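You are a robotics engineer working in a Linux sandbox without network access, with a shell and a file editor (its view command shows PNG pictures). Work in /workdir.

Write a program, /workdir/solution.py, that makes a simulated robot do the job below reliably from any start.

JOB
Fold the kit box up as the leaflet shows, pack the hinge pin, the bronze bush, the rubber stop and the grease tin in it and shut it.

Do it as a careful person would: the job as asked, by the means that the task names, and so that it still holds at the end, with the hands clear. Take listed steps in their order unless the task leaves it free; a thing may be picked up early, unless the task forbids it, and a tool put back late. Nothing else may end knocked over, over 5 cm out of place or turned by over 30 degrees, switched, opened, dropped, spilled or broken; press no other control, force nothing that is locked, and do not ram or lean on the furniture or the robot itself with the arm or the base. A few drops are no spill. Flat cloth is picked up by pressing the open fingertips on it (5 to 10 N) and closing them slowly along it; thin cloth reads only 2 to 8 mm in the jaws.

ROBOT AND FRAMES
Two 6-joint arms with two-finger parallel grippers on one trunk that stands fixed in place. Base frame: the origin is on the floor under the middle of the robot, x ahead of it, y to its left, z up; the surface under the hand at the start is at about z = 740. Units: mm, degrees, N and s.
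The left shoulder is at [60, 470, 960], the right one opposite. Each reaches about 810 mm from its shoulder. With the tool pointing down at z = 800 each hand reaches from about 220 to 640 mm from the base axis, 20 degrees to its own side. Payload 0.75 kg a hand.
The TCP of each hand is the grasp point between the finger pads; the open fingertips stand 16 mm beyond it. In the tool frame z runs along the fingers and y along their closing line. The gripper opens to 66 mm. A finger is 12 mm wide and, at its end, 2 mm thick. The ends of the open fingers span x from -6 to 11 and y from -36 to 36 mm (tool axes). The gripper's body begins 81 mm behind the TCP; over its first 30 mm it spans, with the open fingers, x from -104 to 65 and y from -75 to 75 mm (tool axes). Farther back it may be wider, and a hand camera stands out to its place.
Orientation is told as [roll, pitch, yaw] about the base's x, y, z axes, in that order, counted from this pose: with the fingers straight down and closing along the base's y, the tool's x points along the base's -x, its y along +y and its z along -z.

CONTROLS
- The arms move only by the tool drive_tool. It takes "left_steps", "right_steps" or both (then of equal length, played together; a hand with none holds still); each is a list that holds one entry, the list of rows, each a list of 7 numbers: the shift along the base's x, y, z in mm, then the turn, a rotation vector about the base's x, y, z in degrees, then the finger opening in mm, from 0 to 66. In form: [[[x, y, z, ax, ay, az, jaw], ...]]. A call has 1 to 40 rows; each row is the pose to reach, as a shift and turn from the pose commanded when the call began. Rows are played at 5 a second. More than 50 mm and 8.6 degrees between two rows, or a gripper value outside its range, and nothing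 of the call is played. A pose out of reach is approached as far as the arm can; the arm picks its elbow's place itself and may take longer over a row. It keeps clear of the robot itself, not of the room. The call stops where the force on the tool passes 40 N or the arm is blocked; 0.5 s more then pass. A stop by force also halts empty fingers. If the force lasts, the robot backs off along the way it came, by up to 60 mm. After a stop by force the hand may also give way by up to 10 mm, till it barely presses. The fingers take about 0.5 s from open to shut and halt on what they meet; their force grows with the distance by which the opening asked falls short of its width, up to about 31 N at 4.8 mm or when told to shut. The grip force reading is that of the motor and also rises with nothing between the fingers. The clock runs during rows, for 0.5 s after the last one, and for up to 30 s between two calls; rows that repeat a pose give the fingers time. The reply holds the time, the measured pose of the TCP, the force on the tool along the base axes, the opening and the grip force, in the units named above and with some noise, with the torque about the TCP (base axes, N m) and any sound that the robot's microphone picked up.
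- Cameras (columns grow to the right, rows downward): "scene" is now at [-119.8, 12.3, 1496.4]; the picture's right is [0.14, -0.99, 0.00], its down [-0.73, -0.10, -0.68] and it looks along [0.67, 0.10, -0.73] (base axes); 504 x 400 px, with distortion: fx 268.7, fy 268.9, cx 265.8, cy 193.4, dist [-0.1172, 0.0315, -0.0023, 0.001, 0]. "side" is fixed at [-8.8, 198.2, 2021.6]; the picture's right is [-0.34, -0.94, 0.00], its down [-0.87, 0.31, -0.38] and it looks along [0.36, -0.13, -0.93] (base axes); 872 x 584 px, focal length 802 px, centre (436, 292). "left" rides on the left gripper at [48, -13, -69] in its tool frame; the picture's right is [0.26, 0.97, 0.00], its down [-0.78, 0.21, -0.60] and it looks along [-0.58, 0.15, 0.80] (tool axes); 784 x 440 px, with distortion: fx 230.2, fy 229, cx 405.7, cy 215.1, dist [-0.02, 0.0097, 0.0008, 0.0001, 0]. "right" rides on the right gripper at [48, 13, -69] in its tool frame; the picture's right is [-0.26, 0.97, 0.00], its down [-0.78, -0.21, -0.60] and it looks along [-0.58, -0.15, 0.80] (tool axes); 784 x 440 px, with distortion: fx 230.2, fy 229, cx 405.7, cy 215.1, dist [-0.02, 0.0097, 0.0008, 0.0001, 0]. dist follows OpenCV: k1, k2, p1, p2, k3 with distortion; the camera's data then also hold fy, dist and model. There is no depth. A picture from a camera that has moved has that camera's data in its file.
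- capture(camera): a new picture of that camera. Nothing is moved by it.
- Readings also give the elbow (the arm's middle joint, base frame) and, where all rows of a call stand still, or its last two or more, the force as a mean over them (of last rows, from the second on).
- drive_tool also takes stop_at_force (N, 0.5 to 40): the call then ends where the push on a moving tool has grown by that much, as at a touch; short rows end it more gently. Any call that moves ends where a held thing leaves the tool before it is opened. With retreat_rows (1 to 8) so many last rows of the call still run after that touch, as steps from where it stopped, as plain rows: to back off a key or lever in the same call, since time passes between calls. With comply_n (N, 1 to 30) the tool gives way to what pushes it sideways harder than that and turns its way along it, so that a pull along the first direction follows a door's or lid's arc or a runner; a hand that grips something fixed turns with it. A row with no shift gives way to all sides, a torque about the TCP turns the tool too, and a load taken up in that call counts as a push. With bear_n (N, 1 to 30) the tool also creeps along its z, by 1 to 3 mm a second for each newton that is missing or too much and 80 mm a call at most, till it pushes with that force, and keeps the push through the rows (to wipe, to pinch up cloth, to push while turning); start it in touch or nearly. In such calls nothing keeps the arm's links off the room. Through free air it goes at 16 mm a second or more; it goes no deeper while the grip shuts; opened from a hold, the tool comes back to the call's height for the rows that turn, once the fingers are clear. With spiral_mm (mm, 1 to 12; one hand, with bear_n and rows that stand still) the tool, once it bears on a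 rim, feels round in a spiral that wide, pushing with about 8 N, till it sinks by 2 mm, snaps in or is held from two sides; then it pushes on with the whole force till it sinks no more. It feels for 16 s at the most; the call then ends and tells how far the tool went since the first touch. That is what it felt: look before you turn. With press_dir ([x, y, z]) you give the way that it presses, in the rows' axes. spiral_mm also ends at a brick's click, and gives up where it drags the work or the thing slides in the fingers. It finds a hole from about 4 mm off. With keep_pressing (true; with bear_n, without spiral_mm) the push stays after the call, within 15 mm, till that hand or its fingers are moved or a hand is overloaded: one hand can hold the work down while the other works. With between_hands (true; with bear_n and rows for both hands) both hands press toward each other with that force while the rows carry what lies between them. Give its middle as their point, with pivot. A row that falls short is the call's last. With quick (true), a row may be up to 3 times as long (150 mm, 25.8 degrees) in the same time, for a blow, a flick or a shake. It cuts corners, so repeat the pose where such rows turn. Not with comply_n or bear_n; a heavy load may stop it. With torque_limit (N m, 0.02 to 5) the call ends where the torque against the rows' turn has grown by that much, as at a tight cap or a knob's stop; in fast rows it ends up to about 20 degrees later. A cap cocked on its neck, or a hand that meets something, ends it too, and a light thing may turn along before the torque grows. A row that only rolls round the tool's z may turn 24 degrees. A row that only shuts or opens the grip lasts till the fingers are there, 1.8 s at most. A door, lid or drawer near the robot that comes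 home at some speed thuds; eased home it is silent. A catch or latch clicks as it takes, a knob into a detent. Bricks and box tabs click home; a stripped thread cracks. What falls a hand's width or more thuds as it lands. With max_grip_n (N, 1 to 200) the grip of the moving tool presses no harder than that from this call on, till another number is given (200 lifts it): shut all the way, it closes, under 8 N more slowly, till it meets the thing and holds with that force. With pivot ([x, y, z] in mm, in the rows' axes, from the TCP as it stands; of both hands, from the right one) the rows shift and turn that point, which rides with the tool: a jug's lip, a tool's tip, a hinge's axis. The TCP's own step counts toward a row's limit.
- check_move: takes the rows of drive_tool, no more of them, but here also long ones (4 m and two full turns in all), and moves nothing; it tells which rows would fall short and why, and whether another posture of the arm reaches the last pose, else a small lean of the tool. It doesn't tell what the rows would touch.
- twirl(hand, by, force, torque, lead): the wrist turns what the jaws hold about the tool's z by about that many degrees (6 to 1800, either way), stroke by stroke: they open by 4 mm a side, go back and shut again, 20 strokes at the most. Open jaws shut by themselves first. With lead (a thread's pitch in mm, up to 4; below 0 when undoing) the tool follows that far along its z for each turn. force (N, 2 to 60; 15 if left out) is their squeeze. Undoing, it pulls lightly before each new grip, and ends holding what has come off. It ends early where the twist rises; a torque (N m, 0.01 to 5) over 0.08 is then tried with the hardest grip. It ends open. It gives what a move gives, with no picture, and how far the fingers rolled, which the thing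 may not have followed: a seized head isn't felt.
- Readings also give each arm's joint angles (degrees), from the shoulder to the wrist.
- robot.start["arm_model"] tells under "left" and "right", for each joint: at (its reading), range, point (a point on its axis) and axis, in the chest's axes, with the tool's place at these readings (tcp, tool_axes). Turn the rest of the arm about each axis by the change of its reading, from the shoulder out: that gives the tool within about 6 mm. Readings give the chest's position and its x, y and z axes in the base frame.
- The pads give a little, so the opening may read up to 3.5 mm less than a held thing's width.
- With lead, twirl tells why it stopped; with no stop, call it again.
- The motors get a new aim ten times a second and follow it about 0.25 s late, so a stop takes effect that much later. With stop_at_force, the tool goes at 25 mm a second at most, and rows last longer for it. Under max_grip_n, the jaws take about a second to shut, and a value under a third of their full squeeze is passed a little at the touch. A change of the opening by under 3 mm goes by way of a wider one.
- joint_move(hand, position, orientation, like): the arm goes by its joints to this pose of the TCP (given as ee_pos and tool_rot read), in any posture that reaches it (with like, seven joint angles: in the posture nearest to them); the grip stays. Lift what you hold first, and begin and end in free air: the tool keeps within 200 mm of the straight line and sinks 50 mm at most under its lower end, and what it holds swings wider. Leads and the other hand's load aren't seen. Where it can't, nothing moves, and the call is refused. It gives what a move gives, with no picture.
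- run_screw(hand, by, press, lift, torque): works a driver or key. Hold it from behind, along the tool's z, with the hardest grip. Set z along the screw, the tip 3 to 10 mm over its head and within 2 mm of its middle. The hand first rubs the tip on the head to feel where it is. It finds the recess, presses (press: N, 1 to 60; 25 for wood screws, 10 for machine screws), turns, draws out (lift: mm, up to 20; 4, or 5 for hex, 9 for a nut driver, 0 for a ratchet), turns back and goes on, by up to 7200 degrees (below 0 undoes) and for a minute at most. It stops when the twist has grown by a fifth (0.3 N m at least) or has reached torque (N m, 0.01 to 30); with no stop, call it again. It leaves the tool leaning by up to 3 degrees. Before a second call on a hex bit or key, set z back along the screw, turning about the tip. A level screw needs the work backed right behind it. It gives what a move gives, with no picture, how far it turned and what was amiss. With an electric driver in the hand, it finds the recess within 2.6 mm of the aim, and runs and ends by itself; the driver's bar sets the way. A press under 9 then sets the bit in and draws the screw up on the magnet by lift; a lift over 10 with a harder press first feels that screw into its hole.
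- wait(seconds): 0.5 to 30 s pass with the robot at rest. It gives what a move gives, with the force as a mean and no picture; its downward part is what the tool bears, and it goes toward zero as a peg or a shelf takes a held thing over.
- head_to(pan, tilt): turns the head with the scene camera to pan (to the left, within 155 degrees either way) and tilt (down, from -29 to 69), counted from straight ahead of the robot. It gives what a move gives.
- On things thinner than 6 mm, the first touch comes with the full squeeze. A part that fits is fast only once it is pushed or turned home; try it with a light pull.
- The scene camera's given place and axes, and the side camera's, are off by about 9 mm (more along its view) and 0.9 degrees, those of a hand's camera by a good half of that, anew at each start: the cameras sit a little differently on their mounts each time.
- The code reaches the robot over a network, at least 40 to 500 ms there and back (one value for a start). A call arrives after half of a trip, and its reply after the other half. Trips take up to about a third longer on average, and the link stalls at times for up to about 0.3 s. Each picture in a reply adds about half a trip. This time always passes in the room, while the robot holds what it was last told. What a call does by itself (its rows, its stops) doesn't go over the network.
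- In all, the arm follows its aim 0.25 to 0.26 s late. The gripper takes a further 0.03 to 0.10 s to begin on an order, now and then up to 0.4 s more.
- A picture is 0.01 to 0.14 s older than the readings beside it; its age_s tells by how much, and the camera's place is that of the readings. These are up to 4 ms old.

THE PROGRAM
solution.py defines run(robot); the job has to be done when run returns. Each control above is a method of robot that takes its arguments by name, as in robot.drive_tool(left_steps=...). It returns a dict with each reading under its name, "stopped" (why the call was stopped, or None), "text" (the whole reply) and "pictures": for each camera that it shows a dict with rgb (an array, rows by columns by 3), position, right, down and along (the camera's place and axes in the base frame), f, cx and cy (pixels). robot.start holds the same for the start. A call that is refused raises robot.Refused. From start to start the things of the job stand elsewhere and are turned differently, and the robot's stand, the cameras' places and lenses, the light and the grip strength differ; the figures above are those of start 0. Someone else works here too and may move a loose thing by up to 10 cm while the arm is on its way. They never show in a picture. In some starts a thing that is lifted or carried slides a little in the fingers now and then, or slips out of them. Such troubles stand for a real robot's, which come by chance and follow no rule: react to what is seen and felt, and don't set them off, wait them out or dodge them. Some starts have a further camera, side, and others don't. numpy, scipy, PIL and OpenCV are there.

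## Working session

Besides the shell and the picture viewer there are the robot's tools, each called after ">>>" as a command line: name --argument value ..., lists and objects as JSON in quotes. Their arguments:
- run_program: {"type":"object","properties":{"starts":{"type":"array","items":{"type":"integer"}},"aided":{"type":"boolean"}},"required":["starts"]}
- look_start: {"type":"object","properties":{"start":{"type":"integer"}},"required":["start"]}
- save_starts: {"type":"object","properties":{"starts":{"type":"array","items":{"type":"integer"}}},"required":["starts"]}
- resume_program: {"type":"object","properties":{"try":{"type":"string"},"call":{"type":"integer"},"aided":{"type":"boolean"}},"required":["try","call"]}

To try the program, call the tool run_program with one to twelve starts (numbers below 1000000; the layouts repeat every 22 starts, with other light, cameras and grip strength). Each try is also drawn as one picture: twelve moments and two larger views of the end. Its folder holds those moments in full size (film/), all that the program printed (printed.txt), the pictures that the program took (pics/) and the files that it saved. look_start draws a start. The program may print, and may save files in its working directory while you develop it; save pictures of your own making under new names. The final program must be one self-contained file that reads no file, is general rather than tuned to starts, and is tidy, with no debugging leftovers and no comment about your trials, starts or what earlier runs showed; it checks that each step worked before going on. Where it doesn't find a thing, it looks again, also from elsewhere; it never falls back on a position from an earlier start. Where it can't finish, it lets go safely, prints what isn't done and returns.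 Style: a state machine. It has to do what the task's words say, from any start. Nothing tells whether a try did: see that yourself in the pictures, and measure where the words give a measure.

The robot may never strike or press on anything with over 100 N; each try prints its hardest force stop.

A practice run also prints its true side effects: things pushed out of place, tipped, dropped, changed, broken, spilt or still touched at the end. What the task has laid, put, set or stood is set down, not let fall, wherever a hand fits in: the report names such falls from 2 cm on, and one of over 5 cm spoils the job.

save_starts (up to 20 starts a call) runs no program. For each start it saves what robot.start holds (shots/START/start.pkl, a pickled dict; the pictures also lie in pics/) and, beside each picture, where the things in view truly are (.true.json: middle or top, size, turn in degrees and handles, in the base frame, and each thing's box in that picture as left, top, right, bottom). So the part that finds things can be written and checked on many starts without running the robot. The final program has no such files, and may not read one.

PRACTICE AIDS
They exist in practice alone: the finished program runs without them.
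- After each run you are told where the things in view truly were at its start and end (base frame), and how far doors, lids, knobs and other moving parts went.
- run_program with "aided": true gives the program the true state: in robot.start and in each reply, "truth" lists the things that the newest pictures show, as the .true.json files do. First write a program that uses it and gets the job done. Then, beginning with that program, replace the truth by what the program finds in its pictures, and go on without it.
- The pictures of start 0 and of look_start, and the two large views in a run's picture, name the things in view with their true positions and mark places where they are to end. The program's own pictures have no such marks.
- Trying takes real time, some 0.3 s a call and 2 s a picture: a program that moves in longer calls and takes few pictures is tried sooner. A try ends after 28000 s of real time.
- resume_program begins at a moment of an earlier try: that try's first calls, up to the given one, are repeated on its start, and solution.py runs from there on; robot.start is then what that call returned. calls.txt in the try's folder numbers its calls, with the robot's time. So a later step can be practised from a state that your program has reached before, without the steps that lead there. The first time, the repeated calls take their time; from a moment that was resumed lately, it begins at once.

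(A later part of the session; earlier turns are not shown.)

```bash
cd /workdir && ls && wc -l src/*.py exp/*.py && cat build.sh && cat src/00_head.py src/10_arm.py
```

```text
__pycache__
bak
build.sh
exp
lib.py
nt.sh
pics
runs
shots
sm.sh
solution.py
src
start0
sub.py
vw.py
    59 src/00_head.py
   258 src/10_arm.py
   184 src/20_card.py
    48 src/22_parts.py
    67 src/25_room.py
   208 src/30_sight.py
   119 src/32_track.py
    98 src/33_find.py
   146 src/35_moves.py
   628 src/40_job.py
   101 src/50_states.py
    26 exp/a1.py
    10 exp/a2.py
    54 exp/base0.py
    59 exp/data.py
   148 exp/dev.py
    35 exp/dry.py
    24 exp/e1.py
    18 exp/e10.py
    19 exp/e11.py
    21 exp/e12.py
    21 exp/e2.py
    28 exp/e3.py
    38 exp/e4.py
    31 exp/e5.py
    34 exp/e6.py
    40 exp/e7.py
    26 exp/e8.py
    62 exp/e9.py
    24 exp/faults.py
    60 exp/flat.py
     1 exp/full.py
    38 exp/geo.py
    23 exp/k1.py
    29 exp/k2.py
    20 exp/k3.py
    26 exp/k4.py
    76 exp/kin.py
    22 exp/kin2.py
    27 exp/lay.py
    13 exp/mont.py
     5 exp/t1.py
    11 exp/t10.py
    18 exp/t11.py
     8 exp/t12.py
     7 exp/t13.py
    28 exp/t2.py
    29 exp/t2b.py
    18 exp/t3.py
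     9 exp/t4.py
     7 exp/t5.py
    25 exp/t6.py
     7 exp/t7.py
    11 exp/t8.py
     5 exp/t9.py
    50 exp/tips.py
  3207 total
#!/bin/bash
# ./build.sh exp/eN.py [runs/NNN_startS mark] : practice build (optionally to resume at a mark);  lib.py is for offline use
cd /workdir
(cat src/*.py exp/dev.py; echo "OFFLINE=True") > lib.py
[ -n "$1" ] && cat src/*.py exp/dev.py $1 > solution.py
[ -n "$2" ] && python3 - "$2" "$3" <<'P'
import sys,pickle,base64
n,s=pickle.load(open(sys.argv[1]+'/marks.pkl','rb'))[sys.argv[2]]
open('solution.py','a').write(f"\nRESUME={base64.b64encode(pickle.dumps((sys.argv[2],n,s)))!r}\n"); print('resume at call',n)
P
python3 -m py_compile solution.py
"""Folds the kit box as its leaflet shows, packs the four parts and shuts the lid."""
import re
from collections import Counter, namedtuple
from functools import partial
from itertools import product

import cv2
import numpy as np
from scipy.ndimage import map_coordinates
from scipy.spatial import cKDTree
from scipy.spatial.distance import cdist
from scipy.spatial.transform import Rotation

TABLE = 740.0
UP = np.array([0.0, 0.0, 1.0])
LEVEL = np.array([1.0, 1.0, 0.0])
RAD = np.pi / 180


class Trouble(Exception):
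    """A step of the job could not be done."""


def vec(*values):
    return np.array(values, float)


def unit(v):
    return np.asarray(v, float) / np.linalg.norm(v, axis=-1, keepdims=True)


def sin(degrees):
    return np.sin(degrees * RAD)


def cos(degrees):
    return np.cos(degrees * RAD)


def turn(rotvec):
    """Rotation matrix of a rotation vector in degrees."""
    return cv2.Rodrigues(np.asarray(rotvec, float) * RAD)[0]


def rotvec(matrix):
    return Rotation.from_matrix(matrix).as_rotvec(degrees=True)


def wrap(degrees, period=360):
    return (degrees + period / 2) % period - period / 2


def sample(image, pixels):
    return map_coordinates(image, [pixels[..., 1], pixels[..., 0]], order=1, mode="nearest")


def block(xs, ys, zs, spacing=18):
    axes = [np.linspace(low, high, int((high - low) / spacing) + 2) for low, high in (xs, ys, zs)]
    return np.stack(np.meshgrid(*axes), -1).reshape(-1, 3)


# ---------------------------------------------------------------- arms

TIP = vec(4.1, 0, 16)
UPPER_ARM, FOREARM, HAND_LENGTH = np.hypot(59.55, 300), 300.0, 199.7
LINKS = np.array([[0, 0, 0], [59.55, 0, 300], [200, 0, 0], [100, 0, 0], [105, 0, 0], [94.7, 0, 0]])
FLANGE = np.array([[0, 0, 1], [0, 1, 0], [-1, 0, 0.0]])
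DOWNWARD = np.diag([-1.0, 1, -1])
JOINT_RANGE = np.array([[-175, -104, 2, -175, -105, -175], [175, 70, 178, 175, 126, 175.0]])
FRICTION = vec(0.2, 0.62, 0.42, 0.11, 0.1, 0.3)
SAG = vec(0, 0.135, 0.16, 0.4, 0.3, 0)
STIFFNESS = vec(45, 260, 230, 55, 40, 15) * 1000 * RAD


class Pose:
    """Place of the point midway between the fingertips, the tool's axes, the jaw opening and the force to exert."""

    def __init__(self, tip, axes, jaw, push=(0, 0, 0)):
        self.tip, self.axes, self.jaw, self.push = np.asarray(tip, float), axes, float(jaw), np.asarray(push, float)

    @property
    def tcp(self):
        return self.tip - self.axes @ TIP

    def shifted(self, by):
        return Pose(self.tip + by, self.axes, self.jaw, self.push)

    def with_jaw(self, jaw):
        return Pose(self.tip, self.axes, jaw, self.push)

    def pushing(self, push=(0, 0, 0)):
        return Pose(self.tip, self.axes, self.jaw, push)

    def toward(self, other, part):
        swing = rotvec(other.axes @ self.axes.T)
        return Pose(self.tip + part * (other.tip - self.tip), turn(swing * part) @ self.axes,
                    self.jaw + part * (other.jaw - self.jaw), self.push + part * (other.push - self.push))


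def tool_axes(along, camera_side):
    """Tool axes with the fingers pointing `along` and the hand camera toward `camera_side`."""
    z = unit(along)
    y = unit(np.cross(z, camera_side))
    return np.stack([np.cross(y, z), y, z], 1)


class Arm:
    """Kinematics of one arm, and what is known of the errors of its readings."""

    def __init__(self, name, reply):
        self.name, self.side = name, 1 if name == "left" else -1
        self.shoulder = vec(60, 470 * self.side, 960)
        self.errors = np.zeros(18)
        self.mount_error = np.zeros(6)
        self.sliding = np.zeros(6)
        self.lag = np.zeros(6)
        self.read(reply)
        self.aim = self.joints.copy()
        self.command = self.goal = pose = self.pose
        picture = reply["pictures"][name]
        self.mount = (pose.axes.T @ (picture["position"] - pose.tcp),
                      pose.axes.T @ np.stack([picture[k] for k in ("right", "down", "along")], 1))

    def read(self, reply):
        axes = Rotation.from_euler("xyz", reply[self.name + "_tool_rot"], degrees=True).as_matrix() * vec(-1, 1, -1)
        self.joints = self.solve(Pose(reply[self.name + "_ee_pos"] + axes @ TIP, axes, 0))
        self.opening = reply[self.name + "_opening"]
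        self.force = np.array(reply.get(self.name + "_mean force", reply[self.name + "_ft_force"]))

    def chain(self, q):
        """Points on and directions of the joint axes, then the TCP and the tool's axes."""
        s = self.side
        local = np.array([[0, 0, -s], [0, 1, 0], [0, 1, 0], [-s, 0, 0], [0, 1, 0], [-s, 0, 0.0]])
        frame, at, points, axes = np.eye(3), self.shoulder, [], []
        for axis, angle, link in zip(local, q - vec(0, 0, 90, 0, 0, 0), LINKS):
            points.append(at)
            axes.append(frame @ axis)
            frame = frame @ turn(axis * angle)
            at = at + frame @ link
        return np.array(points), np.array(axes), at, frame @ FLANGE

    def pose_at(self, q, jaw):
        tcp, axes = self.chain(q)[2:]
        return Pose(tcp + axes @ TIP, axes, jaw)

    def solve(self, pose):
        """Joint angles for a pose; one beyond reach gives the stretched arm."""
        wrist = pose.tcp - HAND_LENGTH * pose.axes[:, 2] - self.shoulder
        span = np.linalg.norm(wrist)
        heading = np.arctan2(wrist[1], wrist[0]) / RAD
        at_shoulder = np.arccos(min(1, (UPPER_ARM ** 2 + span ** 2 - FOREARM ** 2) / (2 * UPPER_ARM * span)))
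        at_elbow = np.arccos(max(-1, (UPPER_ARM ** 2 + FOREARM ** 2 - span ** 2) / (2 * UPPER_ARM * FOREARM)))
        crook = np.arctan2(300, 59.55)
        lift = (crook - np.arcsin(wrist[2] / span) - at_shoulder) / RAD
        bend = 270 - (crook + at_elbow) / RAD
        m = (turn(UP * heading) @ turn([0, lift + bend - 90, 0])).T @ pose.axes @ FLANGE.T
        return vec(-self.side * heading, lift, bend, -self.side * np.arctan2(m[1, 0], -m[2, 0]) / RAD,
                   np.arccos(np.clip(m[0, 0], -1, 1)) / RAD, -self.side * np.arctan2(m[0, 1], m[0, 2]) / RAD)

    def room(self, pose):
        """Degrees to spare at the tightest joint, counting a stretched elbow and a straight wrist."""
        q = self.solve(pose)
        return min((q - JOINT_RANGE[0]).min(), (JOINT_RANGE[1] - q).min(), (q[2] - 18) / 2, q[4] - 8)

    def eased(self, pose):
        """The pose, leaned toward the shoulder as far as is needed to reach it."""
        lean = turn(2 * unit(np.cross(UP, self.shoulder - pose.tip)))
        for _ in range(20):
            if self.solve(pose)[2] > 26:
                break
            pose = Pose(pose.tip, lean @ pose.axes, pose.jaw, pose.push)
        return pose

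    def weight(self, q):
        """Torques of the arm's own weight about its joints."""
        points, axes, tcp, tool = self.chain(q)
        hand = points[4] + 0.45 * (tcp - points[4]) - 15 * tool[:, 0]
        torque = np.zeros(6)
        for joints, mass, centre in ((2, 0.8, points[1:3].mean(0)), (4, 0.75, points[[2, 4]].mean(0)), (6, 1.0, hand)):
            moment = np.cross(centre - points[:joints], -0.00981 * mass * UP)
            torque[:joints] += (axes[:joints] * moment).sum(1)
        return torque

    def error_basis(self, q):
        """Joint errors per unit of offset, of play and of bending under the arm's own weight."""
        torque = self.weight(q)
        return np.hstack([np.eye(6), np.diag(np.tanh(torque / 0.08)), np.diag(torque)])

    def true_joints(self, q):
        return q + self.error_basis(q) @ self.errors

    @property
    def pose(self):
        """Where the hand truly is."""
        return self.pose_at(self.true_joints(self.joints), self.opening)

    def levers(self, pose):
        """Joint torques per unit of force at the fingertips."""
        points, axes = self.chain(self.solve(pose))[:2]
        return np.cross(axes, pose.tip - points)

    def command_for(self, pose):
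        """The pose to ask for next, so that the hand truly comes to `pose`."""
        q = self.solve(pose)
        q = q - self.error_basis(q - self.errors[:6]) @ self.errors + self.levers(pose) @ pose.push / STIFFNESS
        self.sliding = np.clip(self.sliding + (q + self.lag - self.aim) / 0.2, -1, 1)
        self.aim, self.goal = q + self.lag, pose
        return self.pose_at(self.aim + FRICTION * self.sliding - SAG * self.weight(q), pose.jaw)

    def halted(self):
        """After a stop the hand is told to stay where it is."""
        self.aim, self.sliding = self.joints + self.lag, np.zeros(6)
        self.command = self.pose_at(self.joints - SAG * self.weight(self.joints), self.goal.jaw)
        self.goal = self.pose.with_jaw(self.goal.jaw)

    def miss(self):
        """The way from where the fingertips are to where they were sent."""
        return self.goal.tip - self.pose.tip

    def force_for(self, way):
        """The force that bends the arm by that way."""
        levers = self.levers(self.goal)
        return np.linalg.solve(levers.T @ (levers * RAD / STIFFNESS[:, None]), way)

    def learn_lag(self, gain):
        """In free air: takes note of how far the joints fell short."""
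        self.lag = np.clip(self.lag + gain * np.clip(self.aim - self.lag - self.joints, -1, 1), -1, 1)


class Body:
    """Moves the two arms along lists of true poses."""

    def __init__(self, robot):
        self.robot = robot
        self.left, self.right = Arm("left", robot.start), Arm("right", robot.start)
        self.arms = (self.left, self.right)
        self.heard, self.load = "", None

    def take(self, reply):
        for arm in self.arms:
            arm.read(reply)
        self.heard += reply["text"]
        SPY.calls.append({a.name: dict(n=SPY.n, t=reply["t"], q=a.joints, aim=a.aim, cmd=a.solve(a.command), s=a.sliding, F=a.force, T=reply[a.name + '_ft_torque'], P=(a.command.tip, a.command.axes), lag=a.lag.copy(), jaw=a.opening) for a in self.arms})  # DEV

    def play(self, tracks, **options):
        """Plays one pose a row for each arm in `tracks`."""
        rows, origin = {arm: [] for arm in tracks}, []
        for i in range(max(map(len, tracks.values()))):
            last = {arm: rows[arm][-1] if rows[arm] else arm.command for arm in tracks}
            ahead = {arm: arm.command_for(track[min(i, len(track) - 1)]) for arm, track in tracks.items()}
            parts = max(steps_between(last[arm], ahead[arm], 45, 8.4) for arm in tracks)
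            origin += [i] * parts
            for arm in tracks:
                rows[arm] += [last[arm].toward(ahead[arm], k / parts) for k in range(1, parts + 1)]
        for first in range(0, len(origin), 40):
            steps = {}
            for arm in tracks:
                chunk, base = rows[arm][first:first + 40], arm.command
                steps[arm.name + "_steps"] = [[np.r_[p.tcp - base.tcp, rotvec(p.axes @ base.axes.T),
                                                     np.clip(p.jaw, 0, 66)].round(3).tolist() for p in chunk]]
                arm.command = chunk[-1]
            reply = self.robot.drive_tool(**steps, **options)
            self.take(reply)
            if reply["stopped"] or "out of reach" in reply["text"]:
                for arm in tracks:
                    arm.halted()
                row = re.search(r"stopped in row (\d+).*left the tool", reply["text"])
                if not row or self.load:
                    raise Trouble(reply["stopped"] or "a pose was out of reach")
                done = origin[first + int(row[1]) - 1]
                return self.play({arm: track[done:] or track[-1:] for arm, track in tracks.items()}, **options)

    def move(self, arm, poses, step=20, rest=1, **options):
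        """Goes through the poses in straight lines, `step` mm a row."""
        self.play({arm: straight(arm.goal, poses, step) + [poses[-1]] * rest}, **options)

    def go(self, arm, pose):
        """Goes through free air by the joints, after which the commanded pose is known exactly."""
        command = arm.command_for(pose)
        angles = Rotation.from_matrix(command.axes @ DOWNWARD).as_euler("xyz", degrees=True)
        self.take(self.robot.joint_move(hand=arm.name, position=command.tcp.tolist(), orientation=angles.tolist()))
        arm.command = command

    def wait(self, seconds):
        self.take(self.robot.wait(seconds=seconds))

    def settle(self, arm, within=2.0):
        """In free air: makes up for what the hand fell short of its goal."""
        for _ in range(4):
            if np.linalg.norm(arm.miss()) < within:
                break
            short = 0.7 * arm.miss()
            arm.command = arm.command.shifted(-short)
            arm.aim = arm.aim - arm.solve(arm.goal) + arm.solve(arm.goal.shifted(-short))
            self.play({arm: [arm.goal]})

    def follow(self, arm, poses, step=6, most=10, only=1):
        """Goes through the poses against what resists, pushing harder as the hand falls behind."""
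        extra = np.zeros(3)
        for pose in poses:
            self.move(arm, [pose.pushing(pose.push + extra)], step, rest=0)
            SPY.trace(arm)  # DEV
            extra = extra + 0.7 * arm.force_for(arm.miss() * only) * only
            extra *= most / max(most, np.linalg.norm(extra))


def steps_between(a, b, step, swing=7.5):
    return max(1, int(np.ceil(np.linalg.norm(b.tip - a.tip) / step)),
               int(np.ceil(np.linalg.norm(rotvec(b.axes @ a.axes.T)) / swing)))


def straight(start, poses, step):
    track = []
    for a, b in zip([start] + poses, poses):
        count = steps_between(a, b, step)
        track += [a.toward(b, k / count) for k in range(1, count + 1)]
    return track
```

```bash
cd /workdir && cat src/40_job.py | head -520
```

```text
# ---------------------------------------------------------------- the job

def leaning(arm, heading, tilt, spin=0.0):
    """Tool axes leaning `tilt` from upright toward `heading` (0: to the other arm, 90: away from the robot)."""
    s = arm.side
    return turn(UP * s * (heading - 90)) @ turn([0, -tilt, 0]) @ DOWNWARD @ turn(UP * s * spin)


def watching(arm):
    return Pose(vec(390, 225 * arm.side, 940), leaning(arm, 12, 56, 180), 66)


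def aside(arm):
    return Pose(vec(310, 490 * arm.side, 980), leaning(arm, 70, 0), 66)


FRONT_RAISED = {"front": 42, "rim": 4, "inner": 29}
RIM_CREASED = {"front": 22, "rim": 52, "inner": 20}
HELD_BY_TABS = {"rim": 81, "inner": 98, "near front ear": 90, "far front ear": 90}
FRONT_LOCKED = {"front": 89.5, "near side": 90, "far side": 90, **HELD_BY_TABS}
FRONT_SPRUNG = {"front": 46, "rim": 56, "inner": 35}
BACK_RAISED = {"back": 44, "lid": 1, "flap": 52}
LID_SHUT = {"back": 88, "lid": 93, "flap": 87}
LID_AJAR = {"back": 84, "lid": 80, "flap": 90}
LID_SPRUNG = {"back": 52, "lid": 35, "flap": 55}

Carry = namedtuple("Carry", "arm pick put width")
Load = namedtuple("Load", "part arm origin")


class Job:
    def __init__(self, robot):
        self.robot, self.body, self.parts = robot, Body(robot), kit_parts()
        self.card = self.leaflet = self.scene_error = self.lid_arm = self.front_arm = None
        self.card_seen = False

    @property
    def locked(self):
        return bool(self.card.fixed) and self.card["front"] > 70

    @property
    def loose_parts(self):
        return [part for part in self.parts if not part.packed]

    def in_box(self, point):
        return self.locked and (np.abs(self.card.local(point)[:2]) < (88, 72)).all()

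    # ------------------------------------------------------------ looking

    def picture(self, camera):
        picture = self.robot.capture(camera=camera)["pictures"][camera]
        SPY.shot(self, camera, picture)  # DEV
        return picture

    def view(self, arm=None):
        """A new view of that arm's camera, or else of the scene camera."""
        view = hand_view(arm, self.picture(arm.name)) if arm else View(self.picture("scene"))
        if not arm:
            view.nudge(self.scene_error)
            view.doubt, view.nudged = vec(0.7, 0.7, 0.7, 0.01, 0.01, 0.01), np.zeros(6)
        view.mask(self.body.arms)
        return view

    def tour(self, arm):
        """Pictures of the flat card from widely different postures of an arm."""
        pictures = []
        for ahead, across, height, *lean in ((-60, 170, 150, 35, 0, 0), (50, 170, 120, -10, 20, 0), (0, 200, 80, 0, 30, 0),
                                             (-30, 60, 110, 10, 30, -80), (-120, 100, 110, 60, 15, 0), (10, 90, 130, 40, 20, 70)):
            pose = Pose(self.card.at(0, 64, 0) + vec(ahead, across * arm.side, height), leaning(arm, *lean), 66)
            for _ in range(15):
                if arm.room(pose) < 5:
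                    pose = pose.shifted(15 * unit((arm.shoulder - pose.tip) * LEVEL))
            self.swing({arm: pose})
            arm.learn_lag(0.25)
            pictures.append(self.picture(arm.name))
        self.swing({arm: watching(arm)})
        pictures.append(self.picture(arm.name))
        self.swing({arm: aside(arm)})
        return pictures

    def survey(self):
        """Finds the flat card and uses it to measure the errors of the arms and cameras."""
        arms = self.body.arms
        for arm in arms:
            self.body.go(arm, aside(arm))
        self.robot.head_to(pan=0, tilt=52 if self.card is None else 58)
        shapes = [Card(420, 0, yaw, hand) for hand in (1, -1) for yaw in range(-88, 90, 4)]
        scene = View(self.picture("scene"))
        self.card, self.leaflet = find_card(scene, shapes), find_leaflet(scene)
        pictures = {arm: self.tour(arm) for arm in arms}
        scene = View(self.picture("scene"))
        if np.abs(find_card(scene, shapes).surface() - self.card.surface()).mean() > 6:
            raise Trouble("the card has moved")
        counts = [calibrate(arms, pictures, self.card) for _ in range(2)][-1]
        note(counts, self.card.state[:3], [(a.errors, a.mount_error, a.lag) for a in arms], SPY.tell())  # DEV
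        for arm in arms:
            arm.goal = arm.pose.with_jaw(66)
        if min(counts) < 4 or fit_flat(scene, self.card, vec(14, 9, 14, 1, 1, 1), (5, 3, 2, 2)) is None:
            raise Trouble("the card was not seen well enough")
        self.scene_error, self.leaflet = scene.nudged, find_leaflet(scene)
        self.lid_arm, self.front_arm = arms[::self.card.hand]
        frame_error(self)  # DEV
        self.spot_parts([self.view()], 0.6)

    def look(self, arms, expected=()):
        """Finds the card's place and folds from the scene camera and these arms' cameras; gives the views.

        `expected` lists the likely changes of the folds."""
        views, card = [self.view()] + [self.view(arm) for arm in arms], self.card
        guesses = [card.folded(angles) for angles in (*expected, {})]
        sightings = [track(views, guess) for guess in guesses]
        if not any(sighting.sure for sighting in sightings):
            for guess in guesses:
                shapes = [guess.moved(guess.state[:3] + UP * by) for by in range(-44, 45, 4)]
                sightings.append(track(views, find_card(views[0], shapes)))
        best = max(sightings, key=lambda sighting: sighting.evidence)
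        for part in self.parts:
            if part.packed:
                part.middle = best.card.at(*card.local(part.middle))
        card.state, self.card_seen = best.card.state, best.evidence > 0
        SPY.compare(self, sightings)  # DEV
        return views

    def spot(self, part, views, least, reach=130):
        """Notes where the views show a part, near its last place if that is known; tells whether they do."""
        region = () if part.middle is None else (part.middle, (reach, reach))
        finds = [find_part(view, part, *region) for view in views]
        if part.middle is None and self.locked:
            finds += [find_part(view, part, self.card.at(0, 0, 0), (75, 60)) for view in views]
        score, middle, heading = max(((score + 0.15 * self.in_box(middle), middle, heading) for score, middle, heading in finds),
                                     key=lambda find: find[0])
        if score > least:
            part.middle, part.heading = middle, heading
        SPY.compare_part(self, part, score)  # DEV
        return score > least

    def spot_parts(self, views, least):
        for part in self.loose_parts:
            self.spot(part, views, least)

    def search(self):
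        """Looks for missing parts with the arms out of the way, then from over the box and the table."""
        self.swing({arm: aside(arm) for arm in self.body.arms})
        self.spot_parts([self.view()], 0.62)
        for (ahead, across), arm in product(((410, 60), (320, 330), (520, 330)), (self.front_arm, self.lid_arm)):
            if any(part.middle is None for part in self.parts):
                self.swing({arm: arm.eased(Pose(vec(ahead, across * arm.side, 950), leaning(arm, 20, 15), 66))})
                self.spot_parts([self.view(arm)], 0.65)
                self.swing({arm: aside(arm)})

    # ------------------------------------------------------------ getting about

    def other(self, arm):
        return self.body.left if arm is self.body.right else self.body.right

    def arm_for(self, panel):
        return self.lid_arm if PANELS[panel].crease[1] > 0 else self.front_arm

    def own_side(self, arm):
        """The way to the arm's end of the card, in card coordinates."""
        return V if arm is self.lid_arm else -V

    def part_points(self, but=None):
        return np.vstack([UP] + [part.points() for part in self.parts if part.middle is not None and part is not but])

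    def swing(self, goals):
        held = self.body.load and self.body.load.part
        obstacles = np.vstack([self.card.surface(), self.part_points(but=held), self.leaflet])
        obstacles = obstacles[obstacles[:, 2] > TABLE + 15]
        self.body.play({arm: swung(arm, pose, obstacles, held.length / 2 if held else 0) for arm, pose in goals.items()})

    def watch(self, expected):
        """Takes both hands clear and looks at the card from both its ends."""
        if self.scene_error is None:
            return
        self.swing({arm: watching(arm) for arm in self.body.arms})
        for arm in self.body.arms:
            self.body.go(arm, arm.goal)
        self.spot_parts(self.look(self.body.arms, expected), 0.7)
        if not self.card_seen:
            raise Trouble("the box was not recognised")

    def standoff(self, arm, pose):
        back = self.card.axes @ self.own_side(arm) * 50
        return arm.eased(pose.pushing().shifted(back + UP * max(0, TABLE + 100 - pose.tip[2])))

    def come_near(self, goals):
        """Brings hands over the poses where they are to work and looks at the card from there."""
        self.swing({arm: self.standoff(arm, pose) for arm, pose in goals.items()})
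        for arm in goals:
            arm.learn_lag(0.3)
        place = self.card.state[:3]
        self.look(goals)
        if np.abs((self.card.state[:3] - place) * vec(1, 1, 3)).max() > 15:
            raise Trouble("the box has moved")

    def descend(self, arm, pose, gap=0):
        """Comes down on a pose from above and stops `gap` over it."""
        pose = pose.pushing().shifted(UP * gap)
        self.body.move(arm, [arm.eased(pose.shifted(UP * max(0, TABLE + 75 - pose.tip[2]))), pose])
        self.body.settle(arm)

    def withdraw(self, *arms):
        tracks = {}
        for arm in arms:
            free = arm.pose.with_jaw(arm.goal.jaw)
            above = arm.eased(free.shifted(UP * max(20, TABLE + 75 - free.tip[2])))
            tracks[arm] = straight(arm.goal, [free, above, self.standoff(arm, above)], 20)
        self.body.play(tracks)

    def let_go(self):
        """Puts back what is carried, eases the grips and draws the hands back along their fingers."""
        body, load = self.body, self.body.load
        if load and load.arm.opening > 8:
            self.swing({load.arm: load.origin.shifted(12 * UP)})
            self.set_down(load.origin)
        elif load:
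            body.load = load.part.middle = None
        for arm in body.arms:
            pose = arm.pose.with_jaw(min(66, arm.opening + 12))
            body.move(arm, [pose, pose, pose, arm.eased(pose.shifted(10 * UP - 60 * pose.axes[:, 2]))], step=12, max_grip_n=200)

    def stance(self, arm, panel, along, camera, path, least=0):
        """The stance with the least lean from which the arm reaches all of `path(stance)`."""
        for room, lean in product((6, 0), range(least, 43, 2)):
            stance = Stance(self.card, panel, along, camera, lean)
            if min(arm.room(pose) for pose in path(stance)) > room:
                return stance
        raise Trouble(f"the {panel} is out of reach")

    # ------------------------------------------------------------ holding and shifting the card

    def holding(self, arm, u, v, tilt=35):
        side = self.own_side(arm)[1]
        return arm.eased(pressing(self.card, u, v, 90 * side, tilt, 90 * side))

    def steadying(self, arm, u, v, path, angles=()):
        """A pose that presses on the card near (u, v), clear of its raised panels and of the other hand's path."""
        side, card = self.own_side(arm)[1], self.card.folded(angles)
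        worker = cKDTree(np.vstack([points for pose in path for points in hand_points(pose)]))
        best = (-np.inf, None)
        for du, dv, heading, tilt in product((-20, 0, 20), (-25, 0, 25), (70, 90, 110), (20, 28, 35, 42)):
            pose = pressing(card, u + du, v + dv, heading * side, tilt, 90 * side)
            points = np.vstack(hand_points(pose))
            raised = gaps_to_card(points[points[:, 2] > TABLE + 20], card).values()
            clear = min(worker.query(points, distance_upper_bound=40)[0].min() - 10, *raised, 3 * arm.room(pose), 14)
            score = clear - np.hypot(du, dv) / 10 - abs(heading - 90) / 30 - tilt / 30
            best = max(best, (score, pose), key=lambda entry: entry[0])
        return best[1]

    def hold(self, arm, pose, force=18, against=(0, 0, 0)):
        self.descend(arm, pose, 6)
        self.body.move(arm, [pose.pushing(-3 * UP), pose.pushing(-force * UP + against)], step=4, rest=0)

    @property
    def workplace(self):
        return vec(412, -54 * self.card.hand, -1.5 * self.card.hand)

    def in_place(self):
        return np.abs((self.card.state[:3] - self.workplace) * vec(1.2, 1, 4)).max() < 24

    def drag(self):
        """Slides the card to the workplace with a fingertip of each hand."""
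        arms = self.body.arms

        def touch(arm, farther):
            spot = self.card.at(0, 170 + farther if arm is self.lid_arm else -10 - farther, 4)
            return arm.eased(Pose(spot, leaning(arm, 0, 25, -90), 0))

        touches = {arm: partial(touch, arm, max((0, 45, 90), key=lambda way: min(12, arm.room(touch(arm, way))))) for arm in arms}
        self.come_near({arm: touches[arm]() for arm in arms})
        for arm in arms:
            self.hold(arm, touches[arm](), 7)
        start = self.card.state[:3].copy()
        count = int(np.abs((self.workplace - start) * vec(1, 1, 3)).max() / 7) + 2
        tracks = {arm: [arm.goal] for arm in arms}
        for part in np.arange(1, count + 1) / count:
            self.card.state[:3] = start + part * (self.workplace - start)
            for arm, track in tracks.items():
                pose = touches[arm]()
                track.append(pose.pushing(2 * unit(pose.tip - track[-1].tip) - 7 * UP))
        self.body.play(tracks)
        for _ in range(3):
            self.body.play({arm: [arm.goal.pushing(arm.goal.push + 0.7 * arm.force_for(arm.miss() * LEVEL) * LEVEL)] for arm in arms})
        self.withdraw(*arms)

    def slide(self, place):
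        """Slides the box by its front wall."""
        arm, stance = self.front_arm, Stance(self.card, "front", 0, -U, 15)
        self.come_near({arm: stance.pose(-3.5, 30, 0, 30)})
        self.descend(arm, arm.eased(stance.pose(-3.5, 30, 0, 30)))
        self.body.move(arm, [arm.goal.with_jaw(0)], rest=3)
        self.card.state[:3] = place
        self.body.move(arm, [arm.eased(stance.pose(-3.5, 30, 0, 0))], step=10)
        self.body.move(arm, [arm.goal.with_jaw(30)], rest=2)
        self.withdraw(arm)

    def bring_to_place(self):
        if self.locked:
            self.slide(self.workplace)
        else:
            self.drag()

    # ------------------------------------------------------------ folding

    def loosen(self, panel, along, camera):
        """Pinches a flat panel's edge against a finger that presses beyond its crease, and rolls the hand to lift it."""
        arm, body, start, level = self.arm_for(panel), self.body, PANELS[panel].depth - 62, 3.0
        stance = self.stance(arm, panel, along, camera, lambda s: [s.pose(start, -15, roll, 66, -1) for roll in (level, -36)])

        def pinch(inner, roll, span):
            return stance.pose(inner, 3.5, roll, span, -1, push=(0, np.interp(roll, (-36, -15), (-16, -21))))

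        self.come_near({arm: pinch(start, level, 66)})
        self.hold(arm, pinch(start, level, 66), 21)
        t = self.brief(arm, stance)  # DEV
        body.play({arm: [arm.goal.with_jaw(53)] * 4}, max_grip_n=11)
        t += self.brief(arm, stance)  # DEV
        inner, span = stance.place(arm.pose, -1)[0], arm.opening
        rolls = np.r_[level - 1, 1, 0, -2:-37:-2.6]
        body.play({arm: [pinch(inner, roll, span - roll ** 2 / 260).with_jaw(38 if roll < 1 else 53) for roll in rolls]})
        note("  .", stance.lean, t, arm.opening)  # DEV
        body.move(arm, [arm.pose.with_jaw(arm.opening + 6)], max_grip_n=200)
        self.withdraw(arm)

    def overfold(self, panel, along, angle, spot, dwell):
        """Folds a loosened panel far enough over, and for long enough, that it springs back to upright."""
        arm = self.arm_for(panel)
        helper, angles = self.other(arm), np.r_[24:angle - 5:14.5, angle, angle, angle]

        def poses(stance):
            return [stance.pose(stance.panel.depth + 6, 4, 0, 66, 1)] + fold_path(stance, angles, 0)

        stance = self.stance(arm, panel, along, self.own_side(arm), poses, 20)
        self.come_near({helper: self.holding(helper, *spot), arm: poses(stance)[0]})
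        path = poses(stance)
        hold = self.steadying(helper, *spot, path, {panel: angle})
        self.hold(helper, hold, against=1.5 * unit((path[6].tip - hold.tip) * LEVEL))
        SPY.stance = stance  # DEV
        self.descend(arm, path[0])
        self.body.follow(arm, path[1:], most=20)
        self.body.wait(dwell)
        self.say(f"over {stance.lean}", arm, stance)  # DEV
        self.body.move(arm, fold_path(stance, np.linspace(angle, 0.5 * angle, 6), 0), step=10)
        if "side" in panel:
            self.body.move(arm, [stance.pose(-15, 36, 0, 30, -1), stance.pose(8, 36, 0, 20, -1)], step=8)
        self.withdraw(arm)
        self.withdraw(helper)

    def fold_ear(self, ear, spot, last, dwell):
        arm, poses = self.arm_for(ear), partial(ear_path, first=self.card[ear], last=last)
        helper, camera = self.other(arm), self.own_side(arm)
        stance = self.stance(arm, PANELS[ear].parent, 73 * camera[1], camera, poses, 22)
        self.come_near({arm: poses(stance)[0], helper: self.holding(helper, *spot)})
        path = poses(stance)
        self.hold(helper, self.steadying(helper, *spot, path))
        self.descend(arm, path[0])
        SPY.stance = stance  # DEV
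        self.body.follow(arm, path[1:])
        self.body.wait(dwell)
        self.say(f"ear {stance.lean}", arm, stance)  # DEV
        self.body.move(arm, path[:-7:-1], step=10, rest=0)
        self.withdraw(arm)
        self.withdraw(helper)

    def hold_for_front(self):
        """One hand holds the floor down while the other pushes both sides quite upright."""
        arm, helper, stance = self.front_arm, self.lid_arm, Stance(self.card, "front", 0, -U, 0)
        self.come_near({arm: raise_path(stance)[0], helper: self.holding(helper, 0, 50)})
        self.hold(helper, self.holding(helper, 0, 50), against=self.card.axes @ V * -2)
        SPY.stance = None  # DEV
        for side in (1, -1):
            self.swing({arm: stance.pose(-25, 75, 35, 0, along=128 * side)})
            self.descend(arm, stance.pose(-25, 32, 35, 0, along=128 * side))
            self.body.follow(arm, [stance.pose(-25, 32, 35, 0, along=way * side) for way in (108, 101, 101)])
            self.body.move(arm, [stance.pose(-25, height, 35, 0, along=120 * side) for height in (32, 75)])
        SPY.stance = stance  # DEV
        return stance

    def raise_front(self, stance):
        arm, path = self.front_arm, raise_path(stance)
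        self.swing({arm: path[0].shifted(75 * UP)})
        self.descend(arm, path[0])
        self.say("stood", arm, stance)  # DEV
        self.body.follow(arm, path)
        self.body.move(arm, [stance.pose(20, 85, 35, 0), stance.pose(75, 75, 35, 0), stance.pose(80, 110, 35, 66)])
        self.look([arm], [FRONT_RAISED])
        self.say("raised", arm, stance)  # DEV

    def crease_rim(self, stance):
        arm, path = self.front_arm, brake_path(stance)
        self.body.move(arm, [stance.pose(55, 105, 35, 66), stance.pose(48, 60, 35, 66), path[0].with_jaw(66)])
        self.body.settle(arm)
        self.body.move(arm, path[:1], rest=4)
        self.say("  . shut", arm, stance)  # DEV
        self.body.follow(arm, path[1:], only=UP)
        self.body.wait(5)
        self.say("dwelt", arm, stance)  # DEV
        self.body.move(arm, [path[3].pushing(), path[3].pushing().with_jaw(66)], rest=2)
        self.body.move(arm, [stance.pose(45, 100, 10, 66), stance.pose(80, 110, 35, 66)])
        self.look([arm], [RIM_CREASED])
        self.say("free", arm, stance)  # DEV

    def roll_front(self, stance):
        arm, body, path = self.front_arm, self.body, roll_path(stance)
        out = np.interp(self.card["front"], (30, 45), (70, 46))
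        body.move(arm, [stance.pose(out + 8, 90, 10, 66, 1), stance.pose(out, 10, 10, 66, 1), stance.pose(out - 15, 6, 35, 66, 1)])
        body.settle(arm)
        body.heard = ""
        body.follow(arm, path[:4])
        body.follow(arm, path[4:], only=UP)
        self.say("rolled", arm, stance)  # DEV
        path = lock_path(stance)
        for pose in path + path[2:] * 2:
            if body.heard.count("click") < 2:
                body.follow(arm, [pose])
                body.wait(1)
        if "click" in body.heard:
            self.card.state, self.card.fixed = self.card.folded(FRONT_LOCKED).state, tuple(HELD_BY_TABS)
        self.say("locked", arm, stance)  # DEV
        body.move(arm, [stance.pose(0, 20, 10, 66), stance.pose(15, 75, 20, 66)], rest=2)

    def lock_front(self):
        self.card.fixed = ()
        stance, card = self.hold_for_front(), self.card
        for _ in range(3):
            if card["rim"] + card["inner"] < 55:
                (self.crease_rim if card["front"] > 25 else self.raise_front)(stance)
        if card["rim"] + card["inner"] < 55:
            raise Trouble("the rim is not creased")
        self.roll_front(stance)
        self.withdraw(self.front_arm)
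        self.withdraw(self.lid_arm)

    def raise_back(self):
        arm, helper = self.lid_arm, self.front_arm
        stance = Stance(self.card, "back", 0, -U, 22)
        approach = partial(flap_approach, stance, *(self.card[crease] for crease in ("back", "lid", "flap")))
        self.come_near({arm: approach()[0], helper: self.holding(helper, 0, 20)})
        self.hold(helper, self.holding(helper, 0, 20), 14)
        SPY.stance = stance  # DEV
        self.descend(arm, approach()[0])
        self.body.move(arm, approach()[1:], step=6, rest=3)
        self.say(f"gripped {stance.lean}", arm, stance)  # DEV
        self.body.move(arm, [arm.eased(pose) for pose in hoist_path(stance, self.card["back"])], step=12)
        self.body.wait(10)
        self.say("top", arm, stance)  # DEV
        self.body.move(arm, [arm.eased(pose) for pose in flap_path(stance)], step=12)
        self.say("flap", arm, stance)  # DEV
        self.body.move(arm, [flap_grip(stance, 45, 0, 55), flap_grip(stance, 45, 0, 55, jaw=50)], rest=2)
        self.body.move(arm, [arm.eased(arm.goal.shifted(-40 * arm.goal.axes[:, 2]))])
        self.swing({arm: watching(arm)})
        self.withdraw(helper)

    # ------------------------------------------------------------ carrying parts

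    def clearance(self, arm, pose, things):
        """The room, in mm, that a hand coming down on a pose leaves to the card, other things and the arm's limits."""
        room = min(arm.room(pose), arm.room(pose.shifted(30 * UP)))
        if room < 5:
            return room - 50
        fingers, palm = hand_points(pose)
        palm = np.vstack([palm + UP * height for height in (0, 30, 60, 90)])
        return min(*gaps_to_card(fingers[fingers[:, 2] > TABLE + 18], self.card).values(), things.query(fingers)[0].min() - 2,
                   min(gaps_to_card(palm, self.card).values()) - 12, things.query(palm, distance_upper_bound=30)[0].min() - 12,
                   gap_to_plinth(pose) - 15, palm[:, 2].min() - TABLE - 15, 2 * room - 4, 12) + min(room, 40) / 40

    def plan_carry(self, part, target, headings):
        """The arm, its hand's (heading, lean, roll) at the part and at the target, and the width in the jaws; or None."""
        things = cKDTree(np.vstack([self.part_points(but=part), self.leaflet]))
        leans, rolls = (0, 10, -10, 20, -20, 30, -30, 38, -38, 46), (0, 13, -13, 26, -26) if part.width < 20 else (0,)
        arms = sorted(self.body.arms, key=lambda arm: np.linalg.norm(arm.shoulder - part.middle))
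        best, plan = -8, None
        for arm, lean, roll in product(arms, leans, rolls):
            cost = abs(lean) / 8 + abs(roll) / 3
            if 12 - cost > best:
                pick = max((self.clearance(arm, grasping(part.middle, heading, lean, roll, self.gape(part, width)), things)
                            - (width - part.width) / 3, heading, width) for heading, width in part.holds())
                put = max((self.clearance(arm, grasping(target, heading, lean, roll, pick[2] + 10), things), heading)
                          for heading in headings)
                if min(pick[0], put[0]) - cost > best:
                    best, plan = min(pick[0], put[0]) - cost, Carry(arm, (pick[1], lean, roll), (put[1], lean, roll), pick[2])
        return plan

    def gape(self, part, width):
        return min(66, width + (14 if self.in_box(part.middle) else 28))

    def pick_up(self, part, plan):
        """Looks at a part from close by and takes it. `plan` gives the way to carry it from where it lies."""
        body, carry = self.body, plan()
        if not carry:
            raise Trouble(f"the {part.name} is out of reach")
        arm, seen = carry.arm, part.middle
        self.swing({arm: arm.eased(grasping(part.middle + 70 * UP, *carry.pick, 66))})
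        if not self.spot(part, [self.view(arm)], 0.6):
            part.middle = None
        carry = part.middle is not None and np.linalg.norm(part.middle - seen) < 20 and plan()
        if not carry or carry.arm is not arm:
            raise Trouble(f"the {part.name} is not where it was")
        wide, grip = (grasping(part.middle, *carry.pick, jaw) for jaw in (self.gape(part, carry.width), carry.width))
        self.swing({arm: arm.eased(wide.shifted(55 * UP))})
        body.move(arm, [wide], step=10)
        body.settle(arm)
        body.move(arm, [grip.with_jaw(0)], rest=3)
        note("grasp", arm.name, vec(*carry.pick), vec(*carry.put), carry.width, arm.opening)  # DEV
        if arm.opening < 8:
            raise Trouble(f"the fingers missed the {part.name}")
        body.load = Load(part, arm, arm.goal)
        body.move(arm, [arm.eased(arm.goal.shifted(20 * UP))], step=8, rest=0)
        return carry

    def set_down(self, pose):
        """Lowers what is carried till it stands, opens the fingers a little and lifts them away."""
        body, (part, arm, _) = self.body, self.body.load
        body.settle(arm)
        body.move(arm, [pose.pushing(-2 * UP)], step=4)
        if arm.opening < 8:
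            raise Trouble(f"the {part.name} has left the fingers")
```

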